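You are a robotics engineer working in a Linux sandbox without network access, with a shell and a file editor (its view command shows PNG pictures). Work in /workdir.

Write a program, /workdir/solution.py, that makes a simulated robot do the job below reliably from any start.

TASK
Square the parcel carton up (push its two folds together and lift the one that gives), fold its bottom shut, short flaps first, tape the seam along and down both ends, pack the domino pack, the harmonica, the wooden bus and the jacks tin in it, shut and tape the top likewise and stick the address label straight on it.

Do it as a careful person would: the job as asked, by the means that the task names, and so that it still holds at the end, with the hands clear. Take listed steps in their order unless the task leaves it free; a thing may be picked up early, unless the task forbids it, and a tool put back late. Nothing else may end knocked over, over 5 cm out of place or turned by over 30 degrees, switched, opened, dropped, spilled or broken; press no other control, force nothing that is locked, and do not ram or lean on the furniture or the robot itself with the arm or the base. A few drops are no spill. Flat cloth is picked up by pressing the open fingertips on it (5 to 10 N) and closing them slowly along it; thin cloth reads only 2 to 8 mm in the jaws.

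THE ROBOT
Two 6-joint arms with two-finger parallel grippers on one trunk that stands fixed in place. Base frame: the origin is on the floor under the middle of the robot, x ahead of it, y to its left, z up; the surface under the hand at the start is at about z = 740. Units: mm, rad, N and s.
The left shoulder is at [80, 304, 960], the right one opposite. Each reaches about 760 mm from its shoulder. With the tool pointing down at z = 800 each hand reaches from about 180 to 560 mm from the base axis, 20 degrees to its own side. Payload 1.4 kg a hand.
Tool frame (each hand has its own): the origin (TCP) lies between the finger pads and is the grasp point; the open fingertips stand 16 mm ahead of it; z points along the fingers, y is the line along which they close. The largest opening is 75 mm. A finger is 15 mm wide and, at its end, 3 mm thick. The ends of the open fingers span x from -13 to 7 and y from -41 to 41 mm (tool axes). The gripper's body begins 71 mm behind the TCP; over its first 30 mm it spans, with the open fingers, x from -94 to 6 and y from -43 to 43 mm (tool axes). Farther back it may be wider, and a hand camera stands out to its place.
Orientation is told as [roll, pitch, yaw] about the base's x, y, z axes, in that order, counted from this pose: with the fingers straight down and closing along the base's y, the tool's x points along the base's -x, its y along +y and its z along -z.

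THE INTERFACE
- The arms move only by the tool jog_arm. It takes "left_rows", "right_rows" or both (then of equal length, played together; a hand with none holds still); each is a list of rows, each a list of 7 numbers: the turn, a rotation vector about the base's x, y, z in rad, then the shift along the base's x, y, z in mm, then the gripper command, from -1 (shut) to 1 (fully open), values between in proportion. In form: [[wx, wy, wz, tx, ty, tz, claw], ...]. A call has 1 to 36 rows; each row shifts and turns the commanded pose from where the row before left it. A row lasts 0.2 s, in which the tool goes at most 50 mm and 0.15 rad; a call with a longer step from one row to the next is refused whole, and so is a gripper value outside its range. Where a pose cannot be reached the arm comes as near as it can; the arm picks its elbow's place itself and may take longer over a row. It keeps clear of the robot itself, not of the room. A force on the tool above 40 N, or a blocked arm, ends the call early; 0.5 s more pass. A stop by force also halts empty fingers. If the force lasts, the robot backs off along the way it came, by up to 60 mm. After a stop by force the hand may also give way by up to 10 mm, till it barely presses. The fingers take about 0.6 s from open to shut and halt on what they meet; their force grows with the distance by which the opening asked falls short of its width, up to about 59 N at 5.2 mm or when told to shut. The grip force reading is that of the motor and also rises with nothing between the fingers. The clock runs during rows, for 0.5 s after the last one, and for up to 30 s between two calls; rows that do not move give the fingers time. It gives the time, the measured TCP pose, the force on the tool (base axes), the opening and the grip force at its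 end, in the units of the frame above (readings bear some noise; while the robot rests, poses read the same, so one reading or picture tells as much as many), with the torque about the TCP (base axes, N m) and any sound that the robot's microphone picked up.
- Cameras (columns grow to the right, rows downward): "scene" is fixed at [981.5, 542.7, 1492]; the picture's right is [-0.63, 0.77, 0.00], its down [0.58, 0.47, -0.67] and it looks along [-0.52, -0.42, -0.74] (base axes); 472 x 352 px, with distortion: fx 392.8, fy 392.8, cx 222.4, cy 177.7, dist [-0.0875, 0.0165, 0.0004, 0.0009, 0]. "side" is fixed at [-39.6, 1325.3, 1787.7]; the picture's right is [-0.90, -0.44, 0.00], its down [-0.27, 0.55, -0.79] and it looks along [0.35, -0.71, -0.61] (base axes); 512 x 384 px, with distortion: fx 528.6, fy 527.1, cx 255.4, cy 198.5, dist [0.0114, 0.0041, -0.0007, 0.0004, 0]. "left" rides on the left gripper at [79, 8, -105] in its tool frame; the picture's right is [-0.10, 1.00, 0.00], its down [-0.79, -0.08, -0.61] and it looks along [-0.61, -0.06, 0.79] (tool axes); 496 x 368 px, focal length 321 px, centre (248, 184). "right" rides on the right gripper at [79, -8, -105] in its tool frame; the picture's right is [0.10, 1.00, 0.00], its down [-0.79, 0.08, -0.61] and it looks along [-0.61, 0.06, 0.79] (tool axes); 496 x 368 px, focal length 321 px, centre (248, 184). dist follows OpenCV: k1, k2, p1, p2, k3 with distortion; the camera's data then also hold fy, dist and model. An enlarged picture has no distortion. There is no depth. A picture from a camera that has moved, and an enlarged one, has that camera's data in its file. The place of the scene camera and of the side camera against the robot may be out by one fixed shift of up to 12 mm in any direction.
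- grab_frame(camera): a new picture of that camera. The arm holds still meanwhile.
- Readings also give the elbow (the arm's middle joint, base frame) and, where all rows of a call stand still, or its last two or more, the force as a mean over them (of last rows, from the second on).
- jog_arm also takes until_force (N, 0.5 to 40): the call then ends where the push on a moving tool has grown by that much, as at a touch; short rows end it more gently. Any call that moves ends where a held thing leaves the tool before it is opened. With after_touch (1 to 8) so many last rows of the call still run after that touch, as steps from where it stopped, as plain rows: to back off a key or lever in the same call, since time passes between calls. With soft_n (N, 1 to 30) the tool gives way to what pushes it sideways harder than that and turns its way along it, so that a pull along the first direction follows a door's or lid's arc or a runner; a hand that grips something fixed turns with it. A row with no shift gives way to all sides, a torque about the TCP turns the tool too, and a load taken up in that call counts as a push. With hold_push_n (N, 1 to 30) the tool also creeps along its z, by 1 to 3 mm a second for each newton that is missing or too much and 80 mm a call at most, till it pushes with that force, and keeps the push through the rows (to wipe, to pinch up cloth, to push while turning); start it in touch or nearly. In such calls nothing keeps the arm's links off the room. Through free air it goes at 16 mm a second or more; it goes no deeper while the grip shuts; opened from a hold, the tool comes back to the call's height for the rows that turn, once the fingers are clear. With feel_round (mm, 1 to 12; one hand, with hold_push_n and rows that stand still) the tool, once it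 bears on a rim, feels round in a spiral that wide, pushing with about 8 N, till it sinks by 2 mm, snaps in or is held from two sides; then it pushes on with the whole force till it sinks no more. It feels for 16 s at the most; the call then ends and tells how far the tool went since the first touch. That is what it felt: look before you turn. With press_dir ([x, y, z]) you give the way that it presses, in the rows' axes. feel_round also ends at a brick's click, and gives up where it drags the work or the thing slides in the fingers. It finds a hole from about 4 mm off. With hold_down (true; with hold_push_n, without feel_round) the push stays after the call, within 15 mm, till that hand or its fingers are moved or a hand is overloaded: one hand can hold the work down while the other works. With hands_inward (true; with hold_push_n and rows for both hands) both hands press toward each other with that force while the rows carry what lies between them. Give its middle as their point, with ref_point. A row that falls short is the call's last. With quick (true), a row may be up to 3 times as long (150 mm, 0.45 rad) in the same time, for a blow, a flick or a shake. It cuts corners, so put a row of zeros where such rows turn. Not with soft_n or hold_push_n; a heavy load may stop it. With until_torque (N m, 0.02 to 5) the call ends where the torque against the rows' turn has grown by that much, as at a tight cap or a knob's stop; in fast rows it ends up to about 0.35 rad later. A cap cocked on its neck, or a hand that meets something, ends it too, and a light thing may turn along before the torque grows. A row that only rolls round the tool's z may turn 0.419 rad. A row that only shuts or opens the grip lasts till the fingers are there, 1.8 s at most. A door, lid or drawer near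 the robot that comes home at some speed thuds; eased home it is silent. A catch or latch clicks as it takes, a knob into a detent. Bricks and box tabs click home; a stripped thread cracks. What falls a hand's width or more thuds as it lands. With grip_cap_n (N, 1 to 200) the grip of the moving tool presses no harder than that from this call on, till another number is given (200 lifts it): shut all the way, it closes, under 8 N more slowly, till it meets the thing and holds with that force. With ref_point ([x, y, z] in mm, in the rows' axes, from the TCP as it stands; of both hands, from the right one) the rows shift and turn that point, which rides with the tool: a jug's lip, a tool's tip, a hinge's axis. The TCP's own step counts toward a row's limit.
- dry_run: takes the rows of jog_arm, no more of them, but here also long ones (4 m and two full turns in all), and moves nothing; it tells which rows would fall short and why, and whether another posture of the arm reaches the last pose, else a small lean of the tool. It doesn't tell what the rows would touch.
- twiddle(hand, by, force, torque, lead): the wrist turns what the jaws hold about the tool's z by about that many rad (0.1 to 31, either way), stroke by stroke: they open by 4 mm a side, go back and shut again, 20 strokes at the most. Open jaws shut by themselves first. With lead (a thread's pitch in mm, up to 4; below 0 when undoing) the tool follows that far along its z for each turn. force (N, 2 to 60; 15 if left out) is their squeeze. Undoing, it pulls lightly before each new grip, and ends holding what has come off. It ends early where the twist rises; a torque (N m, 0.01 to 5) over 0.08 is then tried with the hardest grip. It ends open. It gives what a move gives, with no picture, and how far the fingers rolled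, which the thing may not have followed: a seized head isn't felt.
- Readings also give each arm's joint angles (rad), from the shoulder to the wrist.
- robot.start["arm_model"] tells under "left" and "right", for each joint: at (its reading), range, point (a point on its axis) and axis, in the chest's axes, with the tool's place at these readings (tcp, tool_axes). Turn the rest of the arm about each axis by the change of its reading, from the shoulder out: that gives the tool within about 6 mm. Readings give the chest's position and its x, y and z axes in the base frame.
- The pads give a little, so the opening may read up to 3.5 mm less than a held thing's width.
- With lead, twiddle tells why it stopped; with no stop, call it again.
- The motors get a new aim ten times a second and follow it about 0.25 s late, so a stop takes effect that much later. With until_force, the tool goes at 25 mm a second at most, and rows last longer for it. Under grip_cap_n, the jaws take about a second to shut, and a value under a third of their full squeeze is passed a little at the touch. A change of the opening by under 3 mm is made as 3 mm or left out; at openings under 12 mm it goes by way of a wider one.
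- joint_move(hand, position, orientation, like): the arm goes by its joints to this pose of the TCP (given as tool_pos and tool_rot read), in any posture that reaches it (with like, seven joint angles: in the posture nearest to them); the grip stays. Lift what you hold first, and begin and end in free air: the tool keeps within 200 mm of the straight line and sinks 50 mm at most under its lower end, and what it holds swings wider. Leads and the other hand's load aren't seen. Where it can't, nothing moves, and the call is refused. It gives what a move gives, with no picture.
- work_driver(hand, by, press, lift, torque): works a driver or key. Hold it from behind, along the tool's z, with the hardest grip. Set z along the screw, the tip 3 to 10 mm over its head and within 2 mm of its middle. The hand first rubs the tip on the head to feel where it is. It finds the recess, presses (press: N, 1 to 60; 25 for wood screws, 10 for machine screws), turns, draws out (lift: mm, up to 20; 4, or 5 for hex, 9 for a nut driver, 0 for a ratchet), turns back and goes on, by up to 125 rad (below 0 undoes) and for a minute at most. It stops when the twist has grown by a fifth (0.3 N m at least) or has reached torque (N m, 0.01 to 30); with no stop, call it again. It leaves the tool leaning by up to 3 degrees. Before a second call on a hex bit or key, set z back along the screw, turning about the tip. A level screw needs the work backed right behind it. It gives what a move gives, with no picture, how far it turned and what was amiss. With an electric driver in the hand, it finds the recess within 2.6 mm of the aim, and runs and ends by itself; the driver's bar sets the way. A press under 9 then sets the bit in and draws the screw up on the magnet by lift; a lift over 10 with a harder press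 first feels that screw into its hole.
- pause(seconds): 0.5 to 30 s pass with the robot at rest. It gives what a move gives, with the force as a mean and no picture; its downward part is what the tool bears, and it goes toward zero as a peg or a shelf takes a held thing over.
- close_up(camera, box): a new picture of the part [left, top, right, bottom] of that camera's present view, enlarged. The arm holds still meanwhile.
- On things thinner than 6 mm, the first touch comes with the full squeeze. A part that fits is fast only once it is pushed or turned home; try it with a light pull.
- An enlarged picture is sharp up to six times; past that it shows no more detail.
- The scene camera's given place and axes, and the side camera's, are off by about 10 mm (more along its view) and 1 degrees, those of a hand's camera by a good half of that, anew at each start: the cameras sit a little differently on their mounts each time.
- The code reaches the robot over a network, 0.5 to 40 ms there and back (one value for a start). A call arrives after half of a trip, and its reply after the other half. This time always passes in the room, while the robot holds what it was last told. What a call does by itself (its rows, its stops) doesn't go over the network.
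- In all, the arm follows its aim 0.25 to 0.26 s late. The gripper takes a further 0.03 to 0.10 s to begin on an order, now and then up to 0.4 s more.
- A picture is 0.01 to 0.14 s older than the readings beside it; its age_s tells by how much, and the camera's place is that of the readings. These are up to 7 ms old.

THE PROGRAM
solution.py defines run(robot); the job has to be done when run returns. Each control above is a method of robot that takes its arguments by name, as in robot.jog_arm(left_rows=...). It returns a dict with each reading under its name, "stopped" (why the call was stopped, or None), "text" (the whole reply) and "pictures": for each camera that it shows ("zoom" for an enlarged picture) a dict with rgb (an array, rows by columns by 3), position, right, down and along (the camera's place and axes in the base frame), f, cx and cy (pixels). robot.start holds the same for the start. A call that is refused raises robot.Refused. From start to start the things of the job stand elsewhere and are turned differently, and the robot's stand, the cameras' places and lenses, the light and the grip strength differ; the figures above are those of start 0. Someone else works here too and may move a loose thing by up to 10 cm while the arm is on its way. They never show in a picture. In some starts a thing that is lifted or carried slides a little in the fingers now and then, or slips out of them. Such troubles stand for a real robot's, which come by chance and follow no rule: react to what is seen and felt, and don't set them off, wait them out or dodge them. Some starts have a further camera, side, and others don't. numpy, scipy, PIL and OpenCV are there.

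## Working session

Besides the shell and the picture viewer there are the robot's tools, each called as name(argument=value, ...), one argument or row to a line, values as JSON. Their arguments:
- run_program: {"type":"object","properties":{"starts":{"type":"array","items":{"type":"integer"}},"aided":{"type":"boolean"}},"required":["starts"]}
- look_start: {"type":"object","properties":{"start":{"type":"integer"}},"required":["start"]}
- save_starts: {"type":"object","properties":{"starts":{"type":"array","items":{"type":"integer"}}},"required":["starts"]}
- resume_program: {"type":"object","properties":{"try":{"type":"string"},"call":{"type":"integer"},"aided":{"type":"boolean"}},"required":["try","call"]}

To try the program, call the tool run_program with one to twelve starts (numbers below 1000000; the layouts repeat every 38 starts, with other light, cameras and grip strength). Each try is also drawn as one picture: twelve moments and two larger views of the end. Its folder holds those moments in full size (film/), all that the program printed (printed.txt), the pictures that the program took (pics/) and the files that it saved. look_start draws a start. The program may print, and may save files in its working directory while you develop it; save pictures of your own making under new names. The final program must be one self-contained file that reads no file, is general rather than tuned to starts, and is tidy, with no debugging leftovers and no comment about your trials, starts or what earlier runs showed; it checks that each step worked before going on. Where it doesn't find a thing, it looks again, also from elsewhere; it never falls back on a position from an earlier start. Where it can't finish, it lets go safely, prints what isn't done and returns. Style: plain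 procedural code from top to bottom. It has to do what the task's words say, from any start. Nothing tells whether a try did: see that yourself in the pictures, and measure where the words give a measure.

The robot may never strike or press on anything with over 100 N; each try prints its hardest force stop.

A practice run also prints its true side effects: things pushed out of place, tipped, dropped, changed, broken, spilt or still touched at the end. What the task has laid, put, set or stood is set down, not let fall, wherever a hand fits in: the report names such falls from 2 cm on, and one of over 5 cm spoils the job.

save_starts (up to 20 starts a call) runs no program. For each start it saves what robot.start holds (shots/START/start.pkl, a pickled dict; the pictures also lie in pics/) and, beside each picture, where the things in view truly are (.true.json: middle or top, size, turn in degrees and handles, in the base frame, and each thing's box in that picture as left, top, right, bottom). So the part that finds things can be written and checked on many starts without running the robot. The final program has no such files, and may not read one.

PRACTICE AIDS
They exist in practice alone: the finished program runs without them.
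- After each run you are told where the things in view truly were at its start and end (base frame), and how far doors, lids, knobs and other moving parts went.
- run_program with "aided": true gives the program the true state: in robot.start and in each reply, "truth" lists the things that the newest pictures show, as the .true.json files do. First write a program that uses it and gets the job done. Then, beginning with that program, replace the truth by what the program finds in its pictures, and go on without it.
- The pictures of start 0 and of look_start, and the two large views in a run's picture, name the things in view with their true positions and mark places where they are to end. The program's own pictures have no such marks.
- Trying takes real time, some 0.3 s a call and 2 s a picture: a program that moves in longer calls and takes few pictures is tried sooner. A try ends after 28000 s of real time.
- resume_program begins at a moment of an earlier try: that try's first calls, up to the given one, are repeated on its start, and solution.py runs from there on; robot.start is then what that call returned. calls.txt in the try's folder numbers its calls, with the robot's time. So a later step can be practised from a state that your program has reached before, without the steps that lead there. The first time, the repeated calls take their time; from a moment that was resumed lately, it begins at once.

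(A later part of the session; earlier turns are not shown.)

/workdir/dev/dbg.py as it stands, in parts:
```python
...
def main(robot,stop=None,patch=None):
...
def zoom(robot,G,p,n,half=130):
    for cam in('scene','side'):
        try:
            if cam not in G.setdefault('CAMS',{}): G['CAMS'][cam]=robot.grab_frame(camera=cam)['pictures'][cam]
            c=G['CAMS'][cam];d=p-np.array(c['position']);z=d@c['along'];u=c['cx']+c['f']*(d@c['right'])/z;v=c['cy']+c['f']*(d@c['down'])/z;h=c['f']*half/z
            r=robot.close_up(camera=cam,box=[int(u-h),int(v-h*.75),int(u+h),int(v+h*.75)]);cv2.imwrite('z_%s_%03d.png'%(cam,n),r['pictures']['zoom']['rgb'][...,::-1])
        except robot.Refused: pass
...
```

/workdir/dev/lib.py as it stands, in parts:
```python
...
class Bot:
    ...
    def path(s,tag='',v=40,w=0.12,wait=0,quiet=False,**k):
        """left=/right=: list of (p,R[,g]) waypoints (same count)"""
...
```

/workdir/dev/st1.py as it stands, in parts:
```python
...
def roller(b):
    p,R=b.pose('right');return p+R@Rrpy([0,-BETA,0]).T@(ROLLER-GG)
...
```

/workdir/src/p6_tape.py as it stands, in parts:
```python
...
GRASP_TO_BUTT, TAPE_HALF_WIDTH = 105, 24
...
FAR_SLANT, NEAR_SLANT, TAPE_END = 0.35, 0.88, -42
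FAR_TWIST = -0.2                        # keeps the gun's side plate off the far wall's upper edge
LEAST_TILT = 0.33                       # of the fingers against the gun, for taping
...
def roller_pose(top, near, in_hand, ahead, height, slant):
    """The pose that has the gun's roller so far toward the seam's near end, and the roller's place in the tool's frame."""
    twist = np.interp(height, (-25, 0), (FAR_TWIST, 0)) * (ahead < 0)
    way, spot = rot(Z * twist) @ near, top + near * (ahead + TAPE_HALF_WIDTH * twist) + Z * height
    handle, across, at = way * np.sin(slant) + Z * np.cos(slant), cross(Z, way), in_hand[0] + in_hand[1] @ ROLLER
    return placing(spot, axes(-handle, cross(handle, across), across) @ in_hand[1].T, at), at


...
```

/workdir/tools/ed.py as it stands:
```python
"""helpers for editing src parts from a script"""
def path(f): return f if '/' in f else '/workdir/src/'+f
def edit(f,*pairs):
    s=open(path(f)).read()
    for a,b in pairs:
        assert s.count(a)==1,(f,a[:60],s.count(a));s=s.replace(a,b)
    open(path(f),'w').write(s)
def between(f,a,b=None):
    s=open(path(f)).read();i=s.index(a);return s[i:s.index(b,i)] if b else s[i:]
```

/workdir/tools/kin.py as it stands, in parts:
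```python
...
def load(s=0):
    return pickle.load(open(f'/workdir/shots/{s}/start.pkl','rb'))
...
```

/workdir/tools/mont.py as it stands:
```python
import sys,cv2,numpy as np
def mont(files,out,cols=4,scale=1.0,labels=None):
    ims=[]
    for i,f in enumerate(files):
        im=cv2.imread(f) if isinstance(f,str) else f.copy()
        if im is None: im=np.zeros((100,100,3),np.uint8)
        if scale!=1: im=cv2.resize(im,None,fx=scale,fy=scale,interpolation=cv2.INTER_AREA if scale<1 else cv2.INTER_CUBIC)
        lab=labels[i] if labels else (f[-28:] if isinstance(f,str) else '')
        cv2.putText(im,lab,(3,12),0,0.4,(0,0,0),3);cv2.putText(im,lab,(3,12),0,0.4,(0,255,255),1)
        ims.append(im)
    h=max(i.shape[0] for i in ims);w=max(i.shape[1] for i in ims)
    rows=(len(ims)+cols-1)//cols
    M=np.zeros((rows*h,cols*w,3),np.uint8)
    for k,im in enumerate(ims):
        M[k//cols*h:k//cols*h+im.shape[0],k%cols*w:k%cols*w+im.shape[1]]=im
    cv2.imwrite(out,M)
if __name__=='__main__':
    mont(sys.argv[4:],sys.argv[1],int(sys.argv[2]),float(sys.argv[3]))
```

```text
truly, at the start (base frame, mm): parcel carton middle [405.0, 5.0, 751.0], turned -90.0 degrees; domino pack middle [254.0, 326.0, 763.0], turned -155.0 degrees; parcel carton inside top [365.0, 5.0, 827.0], turned -90.0 degrees; harmonica middle [285.0, 215.0, 759.0], turned -93.0 degrees; wooden bus middle [344.0, -523.0, 761.0], turned -108.0 degrees; jacks tin middle [380.0, 366.0, 763.0], turned 164.0 degrees; address label middle [473.0, 240.0, 824.0], turned -90.0 degrees; red tape gun middle [389.0, -371.0, 778.0], turned 2.0 degrees; teal painting shirt middle [381.0, 529.0, 772.0], its own corners (two of the hem, then the upper outer ends) [[296.0, 515.0, 742.0], [373.0, 533.0, 741.0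], [429.0, 431.0, 741.0], [324.0, 603.0, 741.0]], the middle of its top edge [471.0, 502.0, 742.0], 20% lying open; parcel carton right bottom flap middle [325.0, -180.0, 753.0], turned to -0.0 degrees (shut 90.0, open 0.0); parcel carton right wall middle [405.0, -180.0, 753.0], turned to 2.0 degrees (shut 90.0, open 0.0); parcel carton back bottom flap middle [321.0, -145.0, 760.0], turned to 0.0 degrees (shut 90.0, open 0.0); parcel carton back wall middle [405.0, -145.0, 760.0], turned to 178.0 degrees (shut 90.0, open 0.0); parcel carton back top flap middle [489.0, -145.0, 760.0], turned to 0.0 degrees (shut 90.0, open 0.0); label feeder middle [506.0, 240.0, 786.0], turned -90.0 degrees; packing board middle [405.0, -70.0, 744.0], turned -90.0 degrees
truly, at the end (base frame, mm): parcel carton middle [429.0, -11.0, 796.0], turned 23.0 degrees; domino pack middle [467.0, -83.0, 770.0], turned -156.0 degrees; parcel carton inside top [459.0, -81.0, 757.0], turned 23.0 degrees; harmonica middle [479.0, -119.0, 766.0], turned -156.0 degrees; wooden bus middle [447.0, -41.0, 767.0], turned -159.0 degrees; jacks tin middle [468.0, -77.0, 798.0], turned -69.0 degrees; address label middle [455.0, -54.0, 844.0], turned -68.0 degrees; red tape gun middle [396.0, -372.0, 778.0], turned 2.0 degrees; teal painting shirt middle [381.0, 529.0, 772.0], its own corners (two of the hem, then the upper outer ends) [[296.0, 515.0, 742.0], [373.0, 533.0, 741.0], [429.0, 431.0, 741.0], [324.0, 603.0, 741.0]], the middle of its top edge [471.0, 502.0, 742.0], 20% lying open; label feeder middle [506.0, 240.0, 786.0], turned -90.0 degrees; parcel carton left top flap middle [394.0, -108.0, 838.0], turned to 90.4 degrees (shut 90.0, open 0.0); parcel carton left wall middle [360.0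, -124.0, 796.0], turned to 87.4 degrees (shut 90.0, open 0.0); parcel carton back top flap middle [481.0, -114.0, 842.0], turned to 90.2 degrees (shut 90.0, open 0.0); parcel carton back wall middle [496.0, -149.0, 796.0], turned to 92.6 degrees (shut 90.0, open 0.0); parcel carton left bottom flap middle [394.0, -108.0, 754.0], turned to 89.7 degrees (shut 90.0, open 0.0); parcel carton front top flap middle [444.0, -46.0, 842.0], turned to 90.3 degrees (shut 90.0, open 0.0)
truly, parts that move: parcel carton right bottom flap turns from 90 (shut) to 0 (open) degrees: -0 at the start, -0.3 to 154.8 on the way, 89.8 at the end; parcel carton right wall turns from 90 (shut) to 0 (open) degrees: 2 at the start, 2 to 131.7 on the way, 87.4 at the end; parcel carton back bottom flap turns from 90 (shut) to 0 (open) degrees: 0 at the start, -6.7 to 90.4 on the way, 90 at the end; parcel carton back wall turns from 90 (shut) to 0 (open) degrees: 178 at the start, 48.3 to 178 on the way, 92.6 at the end; parcel carton back top flap turns from 90 (shut) to 0 (open) degrees: 0 at the start, -1.9 to 90.4 on the way, 90.2 at the end; parcel carton left wall turns from 90 (shut) to 0 (open) degrees: 2 at the start, 2 to 131.7 on the way, 87.4 at the end; parcel carton left top flap turns from 90 (shut) to 0 (open) degrees: 0 at the start, 0 to 151.6 on the way, 90.4 at the end; parcel carton left bottom flap turns from 90 (shut) to 0 (open) degrees: 0 at the start, -1 to 156.3 on the way, 89.7 at the end
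[426] The label lies 2 degrees off the seam's line.

start 133: the program ran to its end; ended at 1257 s after 431 calls; force stops 0; side effects: none; picture: runs/103_start133/film.png
truly, at the start (base frame, mm): parcel carton middle [455.0, -36.0, 751.0], turned -89.0 degrees; domino pack middle [306.0, 295.0, 763.0], turned 168.0 degrees; parcel carton inside top [415.0, -37.0, 827.0], turned -89.0 degrees; harmonica middle [289.0, 109.0, 759.0], turned -99.0 degrees; wooden bus middle [576.0, -547.0, 764.0], turned 64.0 degrees; jacks tin middle [412.0, 168.0, 763.0], turned -79.0 degrees; address label middle [520.0, 199.0, 824.0], turned -89.0 degrees; parcel carton back bottom flap middle [373.0, -187.0, 760.0], turned to 0.0 degrees (shut 90.0, open 0.0); parcel carton front bottom flap middle [371.0, -38.0, 751.0], turned to 0.0 degrees (shut 90.0, open 0.0); parcel carton left bottom flap middle [374.0, -2.0, 757.0], turned to 0.0 degrees (shut 90.0, open 0.0); parcel carton right bottom flap middle [377.0, -222.0, 753.0], turned to -0.0 degrees (shut 90.0, open 0.0); packing board middle [456.0, -111.0, 744.0], turned -89.0 degrees; parcel carton back wall middle [457.0, -186.0, 760.0], turned to 178.0 degrees (shut 90.0, open 0.0); parcel carton left wall middle [454.0, -1.0, 757.0], turned to 2.0 degrees (shut 90.0, open 0.0); parcel carton right wall middle [457.0, -222.0, 753.0], turned to 2.0 degrees (shut 90.0, open 0.0); parcel carton back top flap middle [540.0, -185.0, 760.0], turned to 0.0 degrees (shut 90.0, open 0.0)
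truly, at the end (base frame, mm): parcel carton middle [430.0, -21.0, 796.0], turned 21.0 degrees; domino pack middle [460.0, -96.0, 770.0], turned -159.0 degrees; parcel carton inside top [457.0, -92.0, 757.0], turned 21.0 degrees; harmonica middle [479.0, -138.0, 766.0], turned -159.0 degrees; wooden bus middle [444.0, -54.0, 767.0], turned -158.0 degrees; jacks tin middle [466.0, -92.0, 798.0], turned -146.0 degrees; address label middle [444.0, -64.0, 844.0], turned -71.0 degrees; red tape gun middle [445.0, -417.0, 778.0], turned 1.0 degrees; teal painting shirt middle [431.0, 479.0, 772.0], its own corners (two of the hem, then the upper outer ends) [[346.0, 465.0, 742.0], [423.0, 483.0, 741.0], [479.0, 381.0, 741.0], [374.0, 553.0, 741.0]], the middle of its top edge [521.0, 452.0, 742.0], 20% lying open; parcel carton left top flap middle [390.0, -116.0, 837.0], turned to 91.3 degrees (shut 90.0, open 0.0); parcel carton left wall middle [355.0, -131.0, 796.0], turned to 87.5 degrees (shut 90.0, open 0.0); parcel carton back top flap middle [477.0, -126.0, 842.0], turned to 90.3 degrees (shut 90.0, open 0.0); parcel carton back wall middle [490.0, -162.0, 796.0], turned to 92.5 degrees (shut 90.0, open 0.0); label feeder middle [553.0, 200.0, 786.0], turned -89.0 degrees; parcel carton front top flap middle [443.0, -56.0, 842.0], turned to 90.3 degrees (shut 90.0, open 0.0); parcel carton left bottom flap middle [391.0, -116.0, 754.0], turned to 89.7 degrees (shut 90.0, open 0.0)
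truly, parts that move: parcel carton back bottom flap turns from 90 (shut) to 0 (open) degrees: 0 at the start, -5.6 to 90.4 on the way, 90 at the end; parcel carton front bottom flap turns from 90 (shut) to 0 (open) degrees: 0 at the start, -0.7 to 90.4 on the way, 90 at the end; parcel carton left bottom flap turns from 90 (shut) to 0 (open) degrees: 0 at the start, -0.5 to 156.2 on the way, 89.7 at the end; parcel carton right bottom flap turns from 90 (shut) to 0 (open) degrees: -0 at the start, -0.1 to 153.5 on the way, 89.7 at the end; parcel carton back wall turns from 90 (shut) to 0 (open) degrees: 178 at the start, 50.6 to 178 on the way, 92.5 at the end; parcel carton left wall turns from 90 (shut) to 0 (open) degrees: 2 at the start, 2 to 129.4 on the way, 87.5 at the end; parcel carton right wall turns from 90 (shut) to 0 (open) degrees: 2 at the start, 2 to 129.4 on the way, 87.5 at the end; parcel carton back top flap turns from 90 (shut) to 0 (open) degrees: 0 at the start, -1.9 to 90.4 on the way, 90.3 at the end
[429] The label lies 3 degrees off the seam's line.

start 134: the program ran to its end; ended at 1264 s after 429 calls; force stops 0; side effects: none; picture: runs/103_start134/film.png
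truly, at the start (base frame, mm): parcel carton middle [412.0, 114.0, 751.0], turned -91.0 degrees; domino pack middle [340.0, 464.0, 763.0], turned 30.0 degrees; parcel carton inside top [372.0, 114.0, 827.0], turned -91.0 degrees; harmonica middle [271.0, 296.0, 759.0], turned 12.0 degrees; wooden bus middle [429.0, -410.0, 764.0], turned -60.0 degrees; jacks tin middle [379.0, 353.0, 763.0], turned 7.0 degrees; address label middle [483.0, 348.0, 824.0], turned -91.0 degrees; parcel carton back bottom flap middle [326.0, -35.0, 760.0], turned to 0.0 degrees (shut 90.0, open 0.0); parcel carton back wall middle [409.0, -36.0, 760.0], turned to 178.0 degrees (shut 90.0, open 0.0); parcel carton front bottom flap middle [328.0, 115.0, 751.0], turned to 0.0 degrees (shut 90.0, open 0.0); packing board middle [410.0, 39.0, 744.0], turned -91.0 degrees; parcel carton left bottom flap middle [332.0, 150.0, 757.0], turned to 0.0 degrees (shut 90.0, open 0.0); parcel carton left wall middle [412.0, 149.0, 757.0], turned to 2.0 degrees (shut 90.0, open 0.0); parcel carton back top flap middle [493.0, -37.0, 760.0], turned to 0.0 degrees (shut 90.0, open 0.0); label feeder middle [516.0, 347.0, 786.0], turned -91.0 degrees; parcel carton right top flap middle [489.0, -72.0, 753.0], turned to -0.0 degrees (shut 90.0, open 0.0)
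truly, at the end (base frame, mm): parcel carton middle [444.0, -8.0, 796.0], turned 20.0 degrees; domino pack middle [474.0, -81.0, 770.0], turned 19.0 degrees; parcel carton inside top [470.0, -80.0, 757.0], turned 20.0 degrees; harmonica middle [491.0, -122.0, 766.0], turned 20.0 degrees; wooden bus middle [456.0, -39.0, 767.0], turned 21.0 degrees; jacks tin middle [477.0, -79.0, 798.0], turned -95.0 degrees; address label middle [465.0, -56.0, 844.0], turned -70.0 degrees; red tape gun middle [389.0, -260.0, 778.0], turned 0.0 degrees; label feeder middle [516.0, 348.0, 786.0], turned -91.0 degrees; parcel carton left top flap middle [403.0, -103.0, 836.0], turned to 93.0 degrees (shut 90.0, open 0.0); parcel carton left wall middle [368.0, -117.0, 796.0], turned to 87.5 degrees (shut 90.0, open 0.0); parcel carton back top flap middle [489.0, -114.0, 842.0], turned to 90.3 degrees (shut 90.0, open 0.0); teal painting shirt middle [381.0, 629.0, 772.0], its own corners (two of the hem, then the upper outer ends) [[296.0, 615.0, 742.0], [373.0, 633.0, 741.0], [429.0, 531.0, 741.0], [324.0, 703.0, 741.0]], the middle of its top edge [471.0, 602.0, 742.0], 20% lying open; parcel carton back wall middle [502.0, -150.0, 796.0], turned to 92.5 degrees (shut 90.0, open 0.0); parcel carton left bottom flap middle [403.0, -103.0, 754.0], turned to 89.7 degrees (shut 90.0, open 0.0); parcel carton front top flap middle [457.0, -44.0, 842.0], turned to 90.4 degrees (shut 90.0, open 0.0)
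truly, parts that move: parcel carton back bottom flap turns from 90 (shut) to 0 (open) degrees: 0 at the start, -5 to 90.5 on the way, 90 at the end; parcel carton back wall turns from 90 (shut) to 0 (open) degrees: 178 at the start, 48 to 178 on the way, 92.5 at the end; parcel carton front bottom flap turns from 90 (shut) to 0 (open) degrees: 0 at the start, -0.6 to 90.4 on the way, 90 at the end; parcel carton left bottom flap turns from 90 (shut) to 0 (open) degrees: 0 at the start, -1.4 to 155 on the way, 89.7 at the end; parcel carton left wall turns from 90 (shut) to 0 (open) degrees: 2 at the start, 2 to 132 on the way, 87.5 at the end; parcel carton back top flap turns from 90 (shut) to 0 (open) degrees: 0 at the start, -2.3 to 90.4 on the way, 90.3 at the end; parcel carton right top flap turns from 90 (shut) to 0 (open) degrees: -0 at the start, -0 to 155.8 on the way, 92.7 at the end; parcel carton left top flap turns from 90 (shut) to 0 (open) degrees: 0 at the start, 0 to 155.5 on the way, 93 at the end
[427] The label lies 1 degrees off the seam's line.

start 135: the program ran to its end; ended at 1308 s after 443 calls; force stops 0; side effects: none; picture: runs/103_start135/film.png
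truly, at the start (base frame, mm): parcel carton middle [410.0, 159.0, 751.0], turned -90.0 degrees; domino pack middle [281.0, 494.0, 763.0], turned -103.0 degrees; parcel carton inside top [370.0, 158.0, 827.0], turned -90.0 degrees; harmonica middle [288.0, 368.0, 759.0], turned -93.0 degrees; wooden bus middle [400.0, -342.0, 764.0], turned -19.0 degrees; jacks tin middle [385.0, 380.0, 763.0], turned 155.0 degrees; address label middle [476.0, 394.0, 824.0], turned -90.0 degrees; red tape gun middle [396.0, -217.0, 778.0], turned 2.0 degrees; teal painting shirt middle [381.0, 679.0, 772.0], its own corners (two of the hem, then the upper outer ends) [[296.0, 665.0, 742.0], [373.0, 683.0, 741.0], [429.0, 581.0, 741.0], [324.0, 753.0, 741.0]], the middle of its top edge [471.0, 652.0, 742.0], 20% lying open; parcel carton right bottom flap middle [331.0, -27.0, 753.0], turned to -0.0 degrees (shut 90.0, open 0.0); parcel carton right wall middle [411.0, -27.0, 753.0], turned to 2.0 degrees (shut 90.0, open 0.0); parcel carton back bottom flap middle [327.0, 8.0, 760.0], turned to 0.0 degrees (shut 90.0, open 0.0); parcel carton back wall middle [411.0, 9.0, 760.0], turned to 178.0 degrees (shut 90.0, open 0.0); parcel carton right top flap middle [491.0, -26.0, 753.0], turned to -0.0 degrees (shut 90.0, open 0.0); parcel carton back top flap middle [495.0, 9.0, 760.0], turned to 0.0 degrees (shut 90.0, open 0.0)
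truly, at the end (base frame, mm): parcel carton middle [414.0, 19.0, 796.0], turned 21.0 degrees; domino pack middle [451.0, -54.0, 770.0], turned -158.0 degrees; parcel carton inside top [441.0, -53.0, 757.0], turned 21.0 degrees; harmonica middle [462.0, -96.0, 766.0], turned -159.0 degrees; wooden bus middle [432.0, -13.0, 767.0], turned 22.0 degrees; jacks tin middle [449.0, -52.0, 798.0], turned 41.0 degrees; address label middle [437.0, -29.0, 844.0], turned -71.0 degrees; label feeder middle [510.0, 395.0, 786.0], turned -90.0 degrees; red tape gun middle [397.0, -214.0, 778.0], turned 2.0 degrees; parcel carton left top flap middle [375.0, -76.0, 836.0], turned to 92.6 degrees (shut 90.0, open 0.0); parcel carton back top flap middle [461.0, -87.0, 842.0], turned to 90.3 degrees (shut 90.0, open 0.0); parcel carton left wall middle [340.0, -91.0, 796.0], turned to 87.4 degrees (shut 90.0, open 0.0); parcel carton back wall middle [475.0, -123.0, 796.0], turned to 92.6 degrees (shut 90.0, open 0.0); teal painting shirt middle [381.0, 679.0, 772.0], its own corners (two of the hem, then the upper outer ends) [[296.0, 665.0, 742.0], [373.0, 683.0, 741.0], [429.0, 581.0, 741.0], [324.0, 753.0, 741.0]], the middle of its top edge [471.0, 652.0, 742.0], 20% lying open; parcel carton left bottom flap middle [375.0, -76.0, 754.0], turned to 89.7 degrees (shut 90.0, open 0.0); parcel carton front top flap middle [428.0, -17.0, 842.0], turned to 90.4 degrees (shut 90.0, open 0.0)
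truly, parts that move: parcel carton right bottom flap turns from 90 (shut) to 0 (open) degrees: -0 at the start, -0 to 155.1 on the way, 89.8 at the end; parcel carton right wall turns from 90 (shut) to 0 (open) degrees: 2 at the start, 2 to 131.3 on the way, 87.4 at the end; parcel carton back bottom flap turns from 90 (shut) to 0 (open) degrees: 0 at the start, -8.7 to 90.4 on the way, 90 at the end; parcel carton back wall turns from 90 (shut) to 0 (open) degrees: 178 at the start, 48.7 to 178 on the way, 92.6 at the end; parcel carton right top flap turns from 90 (shut) to 0 (open) degrees: -0 at the start, -0 to 155.9 on the way, 93 at the end; parcel carton back top flap turns from 90 (shut) to 0 (open) degrees: 0 at the start, -1.3 to 90.4 on the way, 90.3 at the end; parcel carton left wall turns from 90 (shut) to 0 (open) degrees: 2 at the start, 2 to 131.3 on the way, 87.4 at the end; parcel carton left top flap turns from 90 (shut) to 0 (open) degrees: 0 at the start, 0 to 155.2 on the way, 92.6 at the end
[441] The label lies 2 degrees off the seam's line.
```

```bash
cd /workdir; for d in runs/103_*; do echo ${d#*start} $(grep -h "\] end q" $d/log.txt | sed 's/.*end q//; s/ .*//'); done; grep -h "\] end q" runs/103_start12[45]/log.txt | head -5; python3 - <<'E'
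import sys,glob,pickle;sys.path.insert(0,'/workdir/dev');sys.path.insert(0,'/workdir/tools')
from dbg import *
from mont import mont
G=load();ims=[];lab=[]
for f in sorted(glob.glob('/workdir/runs/103_*/rep/*_end.pkl')):
    R=pickle.load(open(f,'rb'));v=R['views'][0];im=cv2.imdecode(v['rgb'],1)[...,::-1].copy();s,Q,o=R['found']
    px=G['project'](v,np.array([s+Q[:,1]*a for a in(-60,0,60)]))[0]
    for p in px: cv2.circle(im,tuple(p.astype(int)),2,(255,255,0),-1)
    x,y=px[1].astype(int);im=cv2.copyMakeBorder(im,100,100,100,100,0)[y+25:y+175,x:x+200]
    ims.append(cv2.resize(im,(124,93),interpolation=cv2.INTER_AREA));lab.append('%s %.2f'%(f[23:26],R['q']))
mont(ims,'/workdir/v/a.png',8,1,lab)
E
```

```text
124 0.32 0.37 0.45 0.13
125 0.50 0.01 0.63 0.51
126 0.35 -0.01
127 0.50 0.43 0.50 0.01
128 0.42 0.45 0.50 0.29
129 0.52 0.53 0.55 0.54
130 0.40 0.42 0.49 0.57
131
132 0.47 0.05 0.41 0.39
133 0.31 0.33 0.39 0.22
134 0.44 0.59 0.35 0.44
135 0.41 0.46 0.45 0.24
[183] end q0.32 0 0 9 21 28 30 33 35 24 1 -3 -3 -4 -5 -6
[185] end q0.37 0 0 1 13 34 38 37 34 36 33 8 0 -1 0 1
[379] end q0.45 0 0 13 34 41 43 44 45 47 30 0 -3 -4 -4 -4
[382] end q0.13 0 0 0 3 16 17 17 17 19 17 6 6 5 6 6
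[298] end q0.50 0 0 0 10 38 48 49 52 55 29 -1 -4 -3 -3 -4
```

View /workdir/v/a.png

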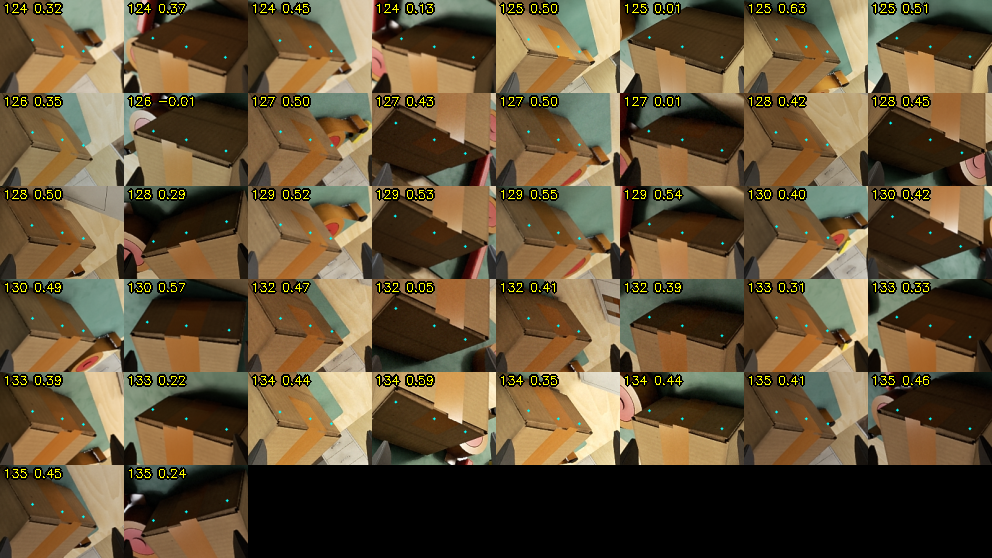

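```bash
cd /workdir; cat > tools/endv.py <<'E'
"""python tools/endv.py cols width RUN_START:CALL... | glob with max q  -> rectified, brightened end walls"""
import sys,glob,pickle;sys.path.insert(0,'/workdir/dev');sys.path.insert(0,'/workdir/tools')
from dbg import *
from mont import mont
G=load();ims=[];lab=[];cols,w=int(sys.argv[1]),int(sys.argv[2]);lim=float(sys.argv[4])
for f in sorted(glob.glob('/workdir/runs/%s/rep/*_end.pkl'%sys.argv[3])):
    R=pickle.load(open(f,'rb'));v=R['views'][0];s,Q,o=R['found']
    if R['q']>lim: continue
    a,h=np.meshgrid(np.linspace(-85,85,w),np.linspace(40,-75,w*115//170));P=s+a[...,None]*Q[:,1]+h[...,None]*Q[:,2]
    im=G['sample'](cv2.GaussianBlur(cv2.imdecode(v['rgb'],1)[...,::-1].astype('f4'),(0,0),.8),G['project'](v,P)[0])
    im=im*110/np.median(im[im.shape[0]//3:im.shape[0]*2//3,w//4:-w//4,2])
    ims.append(im.clip(0,255).astype('u1'));lab.append('%s/%s %.2f'%(f.split('start')[1][:3],f[-11:-8],R['q']))
mont(ims,'/workdir/v/a.png',cols,1,lab)
E
python3 tools/endv.py 4 240 '103_*' 0.33; for s in 125:300 126:190 127:408 132:190; do grep -E "roller q|heard|end q" runs/103_start${s%:*}/log.txt | awk -v n=${s#*:} '{c=$1; gsub(/[^0-9]/,"",c); if (c+0<=n+2 && c+0>n-34) print}' | tail -9 | cut -c1-110; echo; done
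```

```text
[277] roller q0.00 along 93.1 side -2.4 up 10.7 psi 0.88 roll 0.02 yaw -0.03
[278] roller q0.00 along 133.8 side -2.5 up -20.1 psi 0.85 roll 0.03 yaw -0.05
[279] roller q0.00 along 126.1 side 0.2 up -28.4 psi 0.87 roll 0.04 yaw -0.05
[280] roller q0.00 along 125.3 side 0.7 up -44.1 psi 0.88 roll 0.05 yaw -0.05
  [281] r r [ 233. -157. 1041.] F[-5. -2. -5.] w21.7  heard: snap
[281] roller q0.00 along 126.0 side -1.0 up -42.4 psi 0.61 roll 0.01 yaw -0.02
[282] roller q0.00 along 84.5 side 55.4 up 58.1 psi 0.99 roll 0.23 yaw -0.02
[298] end q0.50 0 0 0 10 38 48 49 52 55 29 -1 -4 -3 -3 -4
[300] end q0.01 0 1 3 3 3 2 1 0 -1 -3 -5 -5 -6 -7 -7

[163] roller q0.00 along 91.9 side -1.3 up 10.3 psi 0.88 roll -0.00 yaw -0.02
[164] roller q0.00 along 135.9 side -1.3 up -21.6 psi 0.82 roll -0.01 yaw -0.01
[165] roller q0.00 along 126.0 side 3.4 up -29.5 psi 0.86 roll 0.01 yaw -0.01
[166] roller q0.00 along 125.4 side 2.2 up -45.4 psi 0.86 roll 0.00 yaw -0.01
  [167] r r [ 210. -114. 1041.] F[-6. -2. -5.] w21.8  heard: snap
[167] roller q0.00 along 125.6 side 1.8 up -42.9 psi 0.61 roll -0.01 yaw -0.01
[168] roller q0.00 along 139.2 side -0.9 up 49.7 psi 0.79 roll -0.00 yaw -0.02
[184] end q0.35 0 13 14 16 27 44 48 50 53 47 23 16 16 15 15
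[186] end q-0.01 0 0 0 0 0 -1 -1 -1 -2 -1 -1 0 -2 0 0

  [387] r r [ 225. -183.  972.] F[-1. -1. -3.] w21.8  heard: rip
[387] roller q0.00 along 135.3 side -9.0 up -17.0 psi 0.84 roll 0.02 yaw -0.06
[388] roller q0.00 along 125.2 side -3.2 up -26.4 psi 0.87 roll 0.04 yaw -0.06
[389] roller q0.00 along 124.3 side -2.0 up -41.8 psi 0.88 roll 0.04 yaw -0.05
  [390] r r [ 269. -169.  970.] F[-6. -1. -5.] w21.8  heard: snap, rip, snap
[390] roller q0.00 along 123.9 side 0.6 up -39.8 psi 0.62 roll 0.02 yaw -0.04
[391] roller q0.00 along 141.5 side -4.2 up 50.1 psi 0.80 roll 0.03 yaw -0.05
[407] end q0.50 0 0 4 30 49 51 53 53 59 52 14 3 4 4 3
[409] end q0.01 0 3 1 -2 -1 -1 0 3 2 0 3 3 7 2 2

[159] roller q0.00 along 91.8 side 1.0 up 12.0 psi 0.88 roll 0.01 yaw -0.01
[160] roller q0.00 along 135.3 side -0.1 up -19.3 psi 0.83 roll 0.01 yaw -0.01
[161] roller q0.00 along 125.0 side 2.3 up -27.5 psi 0.87 roll 0.03 yaw -0.02
[162] roller q0.00 along 123.9 side 3.2 up -42.8 psi 0.87 roll 0.03 yaw -0.02
  [163] r r [ 218. -135. 1044.] F[-5. -1. -6.] w21.9  heard: snap
[163] roller q0.00 along 123.9 side 2.2 up -41.2 psi 0.62 roll 0.01 yaw -0.01
[164] roller q0.00 along 140.2 side 1.3 up 47.7 psi 0.79 roll 0.03 yaw -0.02
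[180] end q0.47 0 2 1 2 15 37 45 47 47 50 30 1 0 0 -1
[183] end q0.05 0 0 0 3 6 3 3 4 4 -1 0 -2 2 6 4
```

View /workdir/v/a.png

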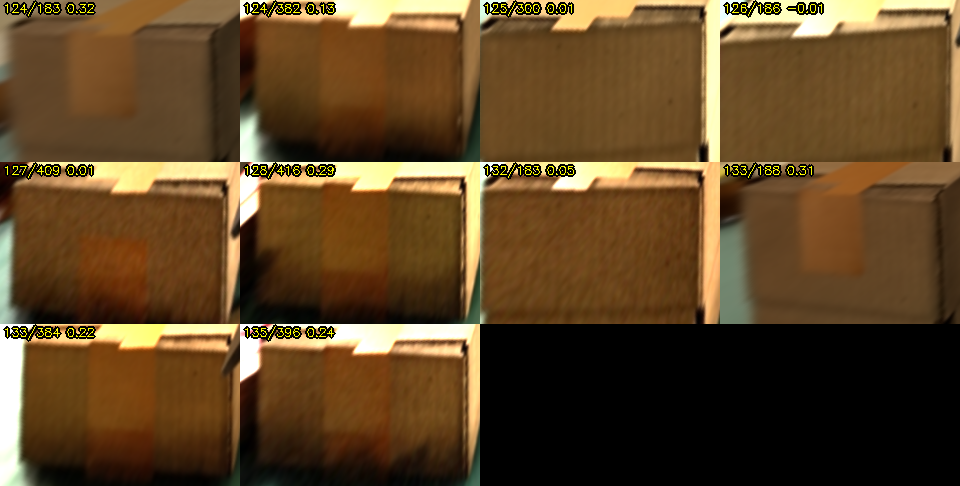

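```bash
cd /workdir; cat > tools/nw.py <<'E'
import sys,re,glob
for f in sorted(f for p in sys.argv[1:] for f in glob.glob('/workdir/runs/%s/log.txt'%p)):
    L=open(f).read().split('\n');rows=[];last=''
    for l in L:
        if l.startswith('  [') and ' r r ' in l: last=l
        m=re.match(r'\[(\d+)\] roller.*along (\S+) side (\S+) up (\S+) psi (\S+) roll (\S+) yaw (\S+)',l)
        if m:
            a=list(map(float,m.groups()))
            if a[1]>110 and a[3]<5: rows.append('%d,%d,%d p%d y%d %s%s'%(a[1],a[2],a[3],a[4]*100,a[6]*100,re.search(r'F\[\s*(\S+)\.',last)[1],''.join(w[0].upper() for w in re.findall('rip|snap',last))))
        m=re.match(r'\[(\d+)\] end q(\S+)',l)
        if m:
            if rows: print(f.split('start')[1][:3],m[1],' | '.join(rows),end=' ')
            else: print('=> %s'%m[2])
            rows=[]
E
python3 tools/nw.py '103_*' | cut -c1-150; grep -n "def pushing" -B1 -A12 src/p1_core.py
```

```text
124 183 134,-4,-18 p83 y-1 -0 | 125,0,-25 p86 y-1 -3 | 124,0,-43 p86 y-2 -2R | 126,-2,-41 p61 y-2 -5S => 0.37
124 379 136,-3,-17 p83 y0 -0R | 124,-1,-23 p87 y-2 -3 | 124,-1,-38 p87 y-1 -4 | 124,-1,-37 p62 y-2 -6RS => 0.13
125 298 133,-2,-20 p85 y-5 0 | 126,0,-28 p87 y-5 -1 | 125,0,-44 p88 y-5 -3 | 126,-1,-42 p61 y-2 -5S => 0.01
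125 518 133,-1,-15 p85 y-4 1R | 123,3,-24 p89 y-5 -2 | 122,3,-39 p89 y-4 -4 | 122,2,-38 p63 y-3 -8RS => 0.51
126 184 135,-1,-21 p82 y-1 -0 | 126,3,-29 p86 y-1 -1 | 125,2,-45 p86 y-1 -3 | 125,1,-42 p61 y-1 -6S => -0.01
127 174 137,-3,-15 p83 y0 -1 | 123,-1,-20 p88 y-1 -2 | 122,0,-36 p88 y-1 -3 | 122,-1,-36 p63 y-1 -4RS => 0.43
127 407 135,-9,-17 p84 y-6 -1R | 125,-3,-26 p87 y-6 -2 | 124,-2,-41 p88 y-5 -3 | 123,0,-39 p62 y-4 -6SRS => 0.01
128 215 134,-1,-18 p83 y-1 1 | 123,2,-25 p88 y-1 -3 | 122,2,-41 p89 y-2 -4 | 124,0,-40 p63 y-2 -6RS => 0.45
128 414 137,-3,-16 p85 y-6 0 | 123,0,-23 p90 y-6 -1 | 123,0,-39 p90 y-6 -3 | 123,0,-37 p64 y-4 -5RS => 0.29
129 181 139,-6,-21 p82 y-1 -0 | 124,0,-25 p86 y0 -1 | 122,1,-39 p87 y0 -3 | 124,0,-39 p62 y-1 -4RS => 0.53
129 377 133,0,-14 p84 y-1 -0 | 121,4,-20 p88 y-2 -1 | 121,5,-36 p88 y-2 -4 | 122,2,-36 p63 y-3 -5RS => 0.54
130 168 132,-1,-20 p83 y0 0 | 121,3,-29 p86 y-1 -2 | 121,3,-44 p87 y-1 -3 | 122,1,-43 p61 y-1 -6RS => 0.42
130 373 134,0,-19 p83 y-1 -0R | 122,5,-27 p87 y-2 -2 | 121,5,-41 p88 y-2 -4 | 122,4,-40 p63 y-2 -6RS => 0.57
132 180 135,0,-19 p83 y-1 -0 | 125,2,-27 p87 y-2 -2 | 123,3,-42 p87 y-2 -2 | 123,2,-41 p62 y-1 -5S => 0.05
132 379 135,-2,-21 p84 y-3 0R | 125,2,-28 p88 y-4 -2R | 124,3,-44 p88 y-4 -3 | 124,2,-42 p62 y-3 -6SRS => 0.39
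133 188 134,-1,-20 p83 y-2 0 | 125,4,-27 p87 y-2 -2 | 124,4,-43 p87 y-2 -2 | 125,2,-42 p61 y-1 -6RS => 0.33
133 382 136,-1,-18 p83 y-3 -0 | 124,4,-25 p88 y-3 -2 | 123,4,-40 p88 y-3 -2 | 123,3,-41 p62 y-3 -6RS => 0.22
134 183 131,0,-14 p84 y0 0 | 123,1,-23 p86 y-1 -3 | 122,1,-38 p87 y-1 -2R | 122,0,-36 p62 y-1 -6S => 0.59
134 380 134,-2,-20 p83 y-2 -1R | 122,3,-25 p88 y-2 -3 | 121,3,-40 p88 y-3 -3 | 121,2,-40 p63 y-2 -7RS => 0.44
135 184 134,-1,-19 p83 y0 0 | 125,1,-27 p86 y0 -3 | 124,2,-44 p86 y0 -4R | 125,1,-42 p61 y0 -4S => 0.46
135 394 135,-1,-18 p83 y0 -1R | 125,2,-27 p87 y-1 -3 | 124,3,-42 p87 y-1 -4R | 123,3,-40 p62 y-2 -6S => 0.24
212-
213:def pushing(hand, pose, force, at=TIP):
214-    """The pose to ask of the soft arm so that, held up at `pose`, its point `at` exerts the force."""
215-    shift = state["errors"][hand][6:9]
216-    q = joints_for(hand, pose[0] - shift, pose[1])[0]
217-    p, R, points, directions = arm_at(hand, q)
218-    torques = (np.cross(p + R @ at - points, force) * directions).sum(1) / 1000
219-    p, R = arm_at(hand, q + torques / SERVO_STIFFNESS)[:2]
220-    return p + shift, R
221-
222-
223-def within_reach(hand, pose, margin=0.1):
224-    """The same fingertip place, with the fingers turned as little as the reach needs."""
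225-    tip = pose[0] + pose[1] @ TIP
```

```bash
cd /workdir; python3 - <<'E'
import sys,glob,pickle;sys.path.insert(0,'/workdir/dev');sys.path.insert(0,'/workdir/tools')
from dbg import *
from mont import mont
G=load();ims=[];lab=[];vec=G['vec']
for s in('124','129','134'):
    f=sorted(glob.glob('/workdir/runs/103_start%s/rep/*_gun.pkl'%s));f=[x for x in f if 'held' not in x][0]
    R=pickle.load(open(f,'rb'));v=R['views'][0];x,y,yaw=R['found'];Q=G['rot'](G['Z']*yaw)
    for z in(2,):
        a,b=np.meshgrid(np.linspace(70,180,330),np.linspace(20,-90,330));P=vec(x,y,749+z)+a[...,None]*Q[:,0]+b[...,None]*Q[:,1]
        im=(G['sample'](cv2.imdecode(v['rgb'],1)[...,::-1].astype('f4'),G['project'](v,P)[0])*1.4).clip(0,255).astype('u1')
        p=lambda u:(int((u[0]-70)*3),int((20-u[1])*3))
        cv2.circle(im,p((142,-51)),34,(0,255,255),1);n=vec(.771,.637);c=vec(142,-51)+n*11.5;t=vec(-.637,.771)
        cv2.line(im,p(c-30*t),p(c+45*t),(255,0,255),1);ims.append(im);lab.append(s+' eye %s'%((v['eye']-vec(x,y,749))@Q).round())
mont(ims,'/workdir/v/a.png',3,1,lab)
E
```

```text
(no output)
```

View /workdir/v/a.png

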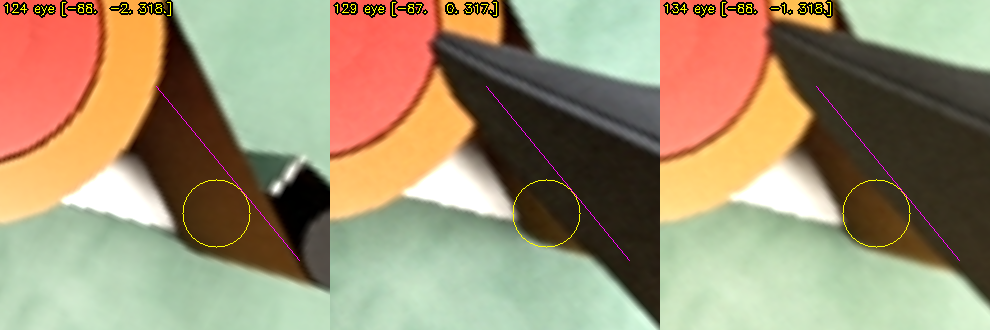

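```bash
cd /workdir; python3 - <<'E'
import sys;sys.path.insert(0,'tools')
from ed import edit
edit('src/p6_tape.py',
('''FAR_TWIST = -0.2                        # keeps the gun's side plate off the far wall's upper edge''',
'''FAR_TWIST, NEAR_TWIST = -0.2, 0.0       # these keep the gun's side plate off the end walls'''),
('''np.interp(height, (-25, 0), (FAR_TWIST, 0)) * (ahead < 0)''','''np.interp(height, (-25, 0), (FAR_TWIST if ahead < 0 else NEAR_TWIST, 0))'''),
('''(ahead + TAPE_HALF_WIDTH * twist)''','''(ahead + TAPE_HALF_WIDTH * twist)'''))
E
cat > solution.py <<'E'
import sys;sys.path.insert(0,'/workdir/dev')
import dbg
def hook(G,L,zoom):
    p,R=G['tool_pose']('right');S=G['state'];d=p+R@(S['in hand'][0]+S['in hand'][1]@G['ROLLER'])-L['top']
    if not(d@L['near']>110 and d[2]<-36): G['HOOK']=hook;return
    zoom(110,70)
    for tw,f in ((.06,4),(.12,4),(.18,4),(0,4),(0,6),(0,8)) if S['board'][1]>0 else ((0,6),(0,8),(0,10),(0,4),(.06,4),(.12,4)):
        G['NEAR_TWIST']=tw;G['log']('TRY',tw,f);L['roll']((L['wall'],-42,.88,-f,1))
    raise SystemError('done')
def run(robot): dbg.main(robot,patch=lambda G:G.update(HOOK=hook))
E
grep -h "=== .*tape the bottom" runs/103_start126/log.txt runs/103_start132/log.txt
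```

```text
=== [134] tape the bottom  t=389 real=537 cpu=30
=== [130] tape the bottom  t=368 real=525 cpu=30
```

resume_program(
  try="103_start126",
  call=134,
  aided=true,
)

```text
start 126: the program ran to its end; ended at 491 s after 42 calls; force stops 0; side effects: parcel front bottom is still touched; parcel gun is still touched; picture: runs/104_start126/film.png
truly, at the start (base frame, mm): parcel carton middle [422.0, 154.0, 751.0], turned -92.0 degrees; domino pack middle [306.0, 440.0, 763.0], turned -8.0 degrees; parcel carton inside top [382.0, 156.0, 827.0], turned -92.0 degrees; harmonica middle [291.0, 337.0, 759.0], turned -143.0 degrees; wooden bus middle [488.0, -358.0, 764.0], turned -6.0 degrees; jacks tin middle [413.0, 374.0, 763.0], turned -158.0 degrees; address label middle [497.0, 387.0, 824.0], turned -92.0 degrees; parcel carton back bottom flap middle [333.0, 7.0, 760.0], turned to 0.0 degrees (shut 90.0, open 0.0); parcel carton left bottom flap middle [343.0, 192.0, 757.0], turned to 0.0 degrees (shut 90.0, open 0.0); parcel carton back wall middle [417.0, 5.0, 760.0], turned to 178.0 degrees (shut 90.0, open 0.0); parcel carton front bottom flap middle [338.0, 157.0, 751.0], turned to 0.0 degrees (shut 90.0, open 0.0); parcel carton left wall middle [423.0, 190.0, 757.0], turned to 2.0 degrees (shut 90.0, open 0.0); packing board middle [419.0, 79.0, 744.0], turned -92.0 degrees; parcel carton back top flap middle [501.0, 2.0, 760.0], turned to 0.0 degrees (shut 90.0, open 0.0); parcel carton left top flap middle [503.0, 187.0, 757.0], turned to 0.0 degrees (shut 90.0, open 0.0); label feeder middle [530.0, 386.0, 786.0], turned -92.0 degrees
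truly, at the end (base frame, mm): parcel carton middle [383.0, 25.0, 870.0], turned -158.0 degrees; domino pack middle [307.0, 440.0, 763.0], turned -8.0 degrees; parcel carton inside top [412.0, -46.0, 910.0], turned -158.0 degrees; harmonica middle [291.0, 337.0, 759.0], turned -143.0 degrees; wooden bus middle [488.0, -358.0, 764.0], turned -6.0 degrees; jacks tin middle [414.0, 374.0, 763.0], turned -158.0 degrees; address label middle [497.0, 387.0, 824.0], turned -92.0 degrees; parcel carton front bottom flap middle [398.0, -10.0, 916.0], turned to 90.3 degrees (shut 90.0, open 0.0); red tape gun middle [225.0, -125.0, 998.0], turned 21.0 degrees; parcel carton left bottom flap middle [477.0, -18.0, 912.0], turned to 90.7 degrees (shut 90.0, open 0.0); parcel carton back bottom flap middle [420.0, -84.0, 916.0], turned to 90.3 degrees (shut 90.0, open 0.0); parcel carton left wall middle [513.0, -6.0, 870.0], turned to 87.4 degrees (shut 90.0, open 0.0); parcel carton front top flap middle [384.0, 24.0, 787.0], turned to 1.9 degrees (shut 90.0, open 0.0); parcel carton back wall middle [434.0, -120.0, 870.0], turned to 92.6 degrees (shut 90.0, open 0.0); parcel carton left top flap middle [513.0, -6.0, 790.0], turned to 0.0 degrees (shut 90.0, open 0.0); packing board middle [420.0, 80.0, 744.0], turned -92.0 degrees
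truly, parts that move: parcel carton back bottom flap turns from 90 (shut) to 0 (open) degrees: 0 at the start, -5.7 to 90.4 on the way, 90.3 at the end; parcel carton left bottom flap turns from 90 (shut) to 0 (open) degrees: 0 at the start, -0.9 to 152.2 on the way, 90.7 at the end; parcel carton back wall turns from 90 (shut) to 0 (open) degrees: 178 at the start, 46.8 to 178 on the way, 92.6 at the end; parcel carton front bottom flap turns from 90 (shut) to 0 (open) degrees: 0 at the start, -0.5 to 90.3 on the way, 90.3 at the end; parcel carton left wall turns from 90 (shut) to 0 (open) degrees: 2 at the start, 2 to 133.2 on the way, 87.4 at the end; parcel carton back top flap turns from 90 (shut) to 0 (open) degrees: 0 at the start, -1.7 to 3.4 on the way, -1.3 at the end; parcel carton left top flap turns from 90 (shut) to 0 (open) degrees: 0 at the start, 0 to 0 on the way, 0 at the end; parcel carton front top flap turns from 90 (shut) to 0 (open) degrees: 0 at the start, -0.7 to 5.1 on the way, 1.9 at the end
CRASH tape the bottom SystemError('done')
```

resume_program(
  try="103_start132",
  call=130,
  aided=true,
)

```text
start 132: the program ran to its end; ended at 464 s after 42 calls; force stops 0; side effects: parcel front bottom is still touched; parcel gun is still touched; picture: runs/105_start132/film.png
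truly, at the start (base frame, mm): parcel carton middle [405.0, 5.0, 751.0], turned -90.0 degrees; domino pack middle [254.0, 326.0, 763.0], turned -155.0 degrees; parcel carton inside top [365.0, 5.0, 827.0], turned -90.0 degrees; harmonica middle [285.0, 215.0, 759.0], turned -93.0 degrees; wooden bus middle [344.0, -523.0, 761.0], turned -108.0 degrees; jacks tin middle [380.0, 366.0, 763.0], turned 164.0 degrees; address label middle [473.0, 240.0, 824.0], turned -90.0 degrees; red tape gun middle [389.0, -371.0, 778.0], turned 2.0 degrees; teal painting shirt middle [381.0, 529.0, 772.0], its own corners (two of the hem, then the upper outer ends) [[296.0, 515.0, 742.0], [373.0, 533.0, 741.0], [429.0, 431.0, 741.0], [324.0, 603.0, 741.0]], the middle of its top edge [471.0, 502.0, 742.0], 20% lying open; parcel carton right bottom flap middle [325.0, -180.0, 753.0], turned to -0.0 degrees (shut 90.0, open 0.0); parcel carton right wall middle [405.0, -180.0, 753.0], turned to 2.0 degrees (shut 90.0, open 0.0); parcel carton back bottom flap middle [321.0, -145.0, 760.0], turned to 0.0 degrees (shut 90.0, open 0.0); parcel carton back wall middle [405.0, -145.0, 760.0], turned to 178.0 degrees (shut 90.0, open 0.0); parcel carton back top flap middle [489.0, -145.0, 760.0], turned to 0.0 degrees (shut 90.0, open 0.0); label feeder middle [506.0, 240.0, 786.0], turned -90.0 degrees; packing board middle [405.0, -70.0, 744.0], turned -90.0 degrees
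truly, at the end (base frame, mm): parcel carton middle [418.0, -11.0, 870.0], turned -156.0 degrees; domino pack middle [254.0, 326.0, 763.0], turned -155.0 degrees; parcel carton inside top [449.0, -81.0, 910.0], turned -156.0 degrees; harmonica middle [285.0, 215.0, 759.0], turned -93.0 degrees; wooden bus middle [344.0, -523.0, 761.0], turned -108.0 degrees; jacks tin middle [380.0, 366.0, 763.0], turned 164.0 degrees; address label middle [473.0, 240.0, 824.0], turned -90.0 degrees; parcel carton front bottom flap middle [433.0, -46.0, 916.0], turned to 90.4 degrees (shut 90.0, open 0.0); red tape gun middle [244.0, -156.0, 1003.0], turned 24.0 degrees; parcel carton back bottom flap middle [458.0, -119.0, 916.0], turned to 90.3 degrees (shut 90.0, open 0.0); parcel carton right bottom flap middle [379.0, -113.0, 911.0], turned to 92.3 degrees (shut 90.0, open 0.0); parcel carton left wall middle [548.0, -37.0, 870.0], turned to 87.4 degrees (shut 90.0, open 0.0); parcel carton front top flap middle [418.0, -12.0, 787.0], turned to 2.4 degrees (shut 90.0, open 0.0); parcel carton back wall middle [474.0, -154.0, 870.0], turned to 92.6 degrees (shut 90.0, open 0.0); parcel carton right wall middle [343.0, -127.0, 870.0], turned to 87.4 degrees (shut 90.0, open 0.0); parcel carton left top flap middle [548.0, -37.0, 790.0], turned to 0.0 degrees (shut 90.0, open 0.0)
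truly, parts that move: parcel carton right bottom flap turns from 90 (shut) to 0 (open) degrees: -0 at the start, -0.3 to 154.8 on the way, 92.3 at the end; parcel carton right wall turns from 90 (shut) to 0 (open) degrees: 2 at the start, 2 to 131.7 on the way, 87.4 at the end; parcel carton back bottom flap turns from 90 (shut) to 0 (open) degrees: 0 at the start, -6.7 to 90.4 on the way, 90.3 at the end; parcel carton back wall turns from 90 (shut) to 0 (open) degrees: 178 at the start, 48.3 to 178 on the way, 92.6 at the end; parcel carton back top flap turns from 90 (shut) to 0 (open) degrees: 0 at the start, -2 to 4.4 on the way, -1.5 at the end; parcel carton left wall turns from 90 (shut) to 0 (open) degrees: 2 at the start, 2 to 131.7 on the way, 87.4 at the end; parcel carton left top flap turns from 90 (shut) to 0 (open) degrees: 0 at the start, 0 to 0 on the way, 0 at the end; parcel carton left bottom flap turns from 90 (shut) to 0 (open) degrees: 0 at the start, -1 to 156.3 on the way, 93 at the end
CRASH tape the bottom SystemError('done')
```

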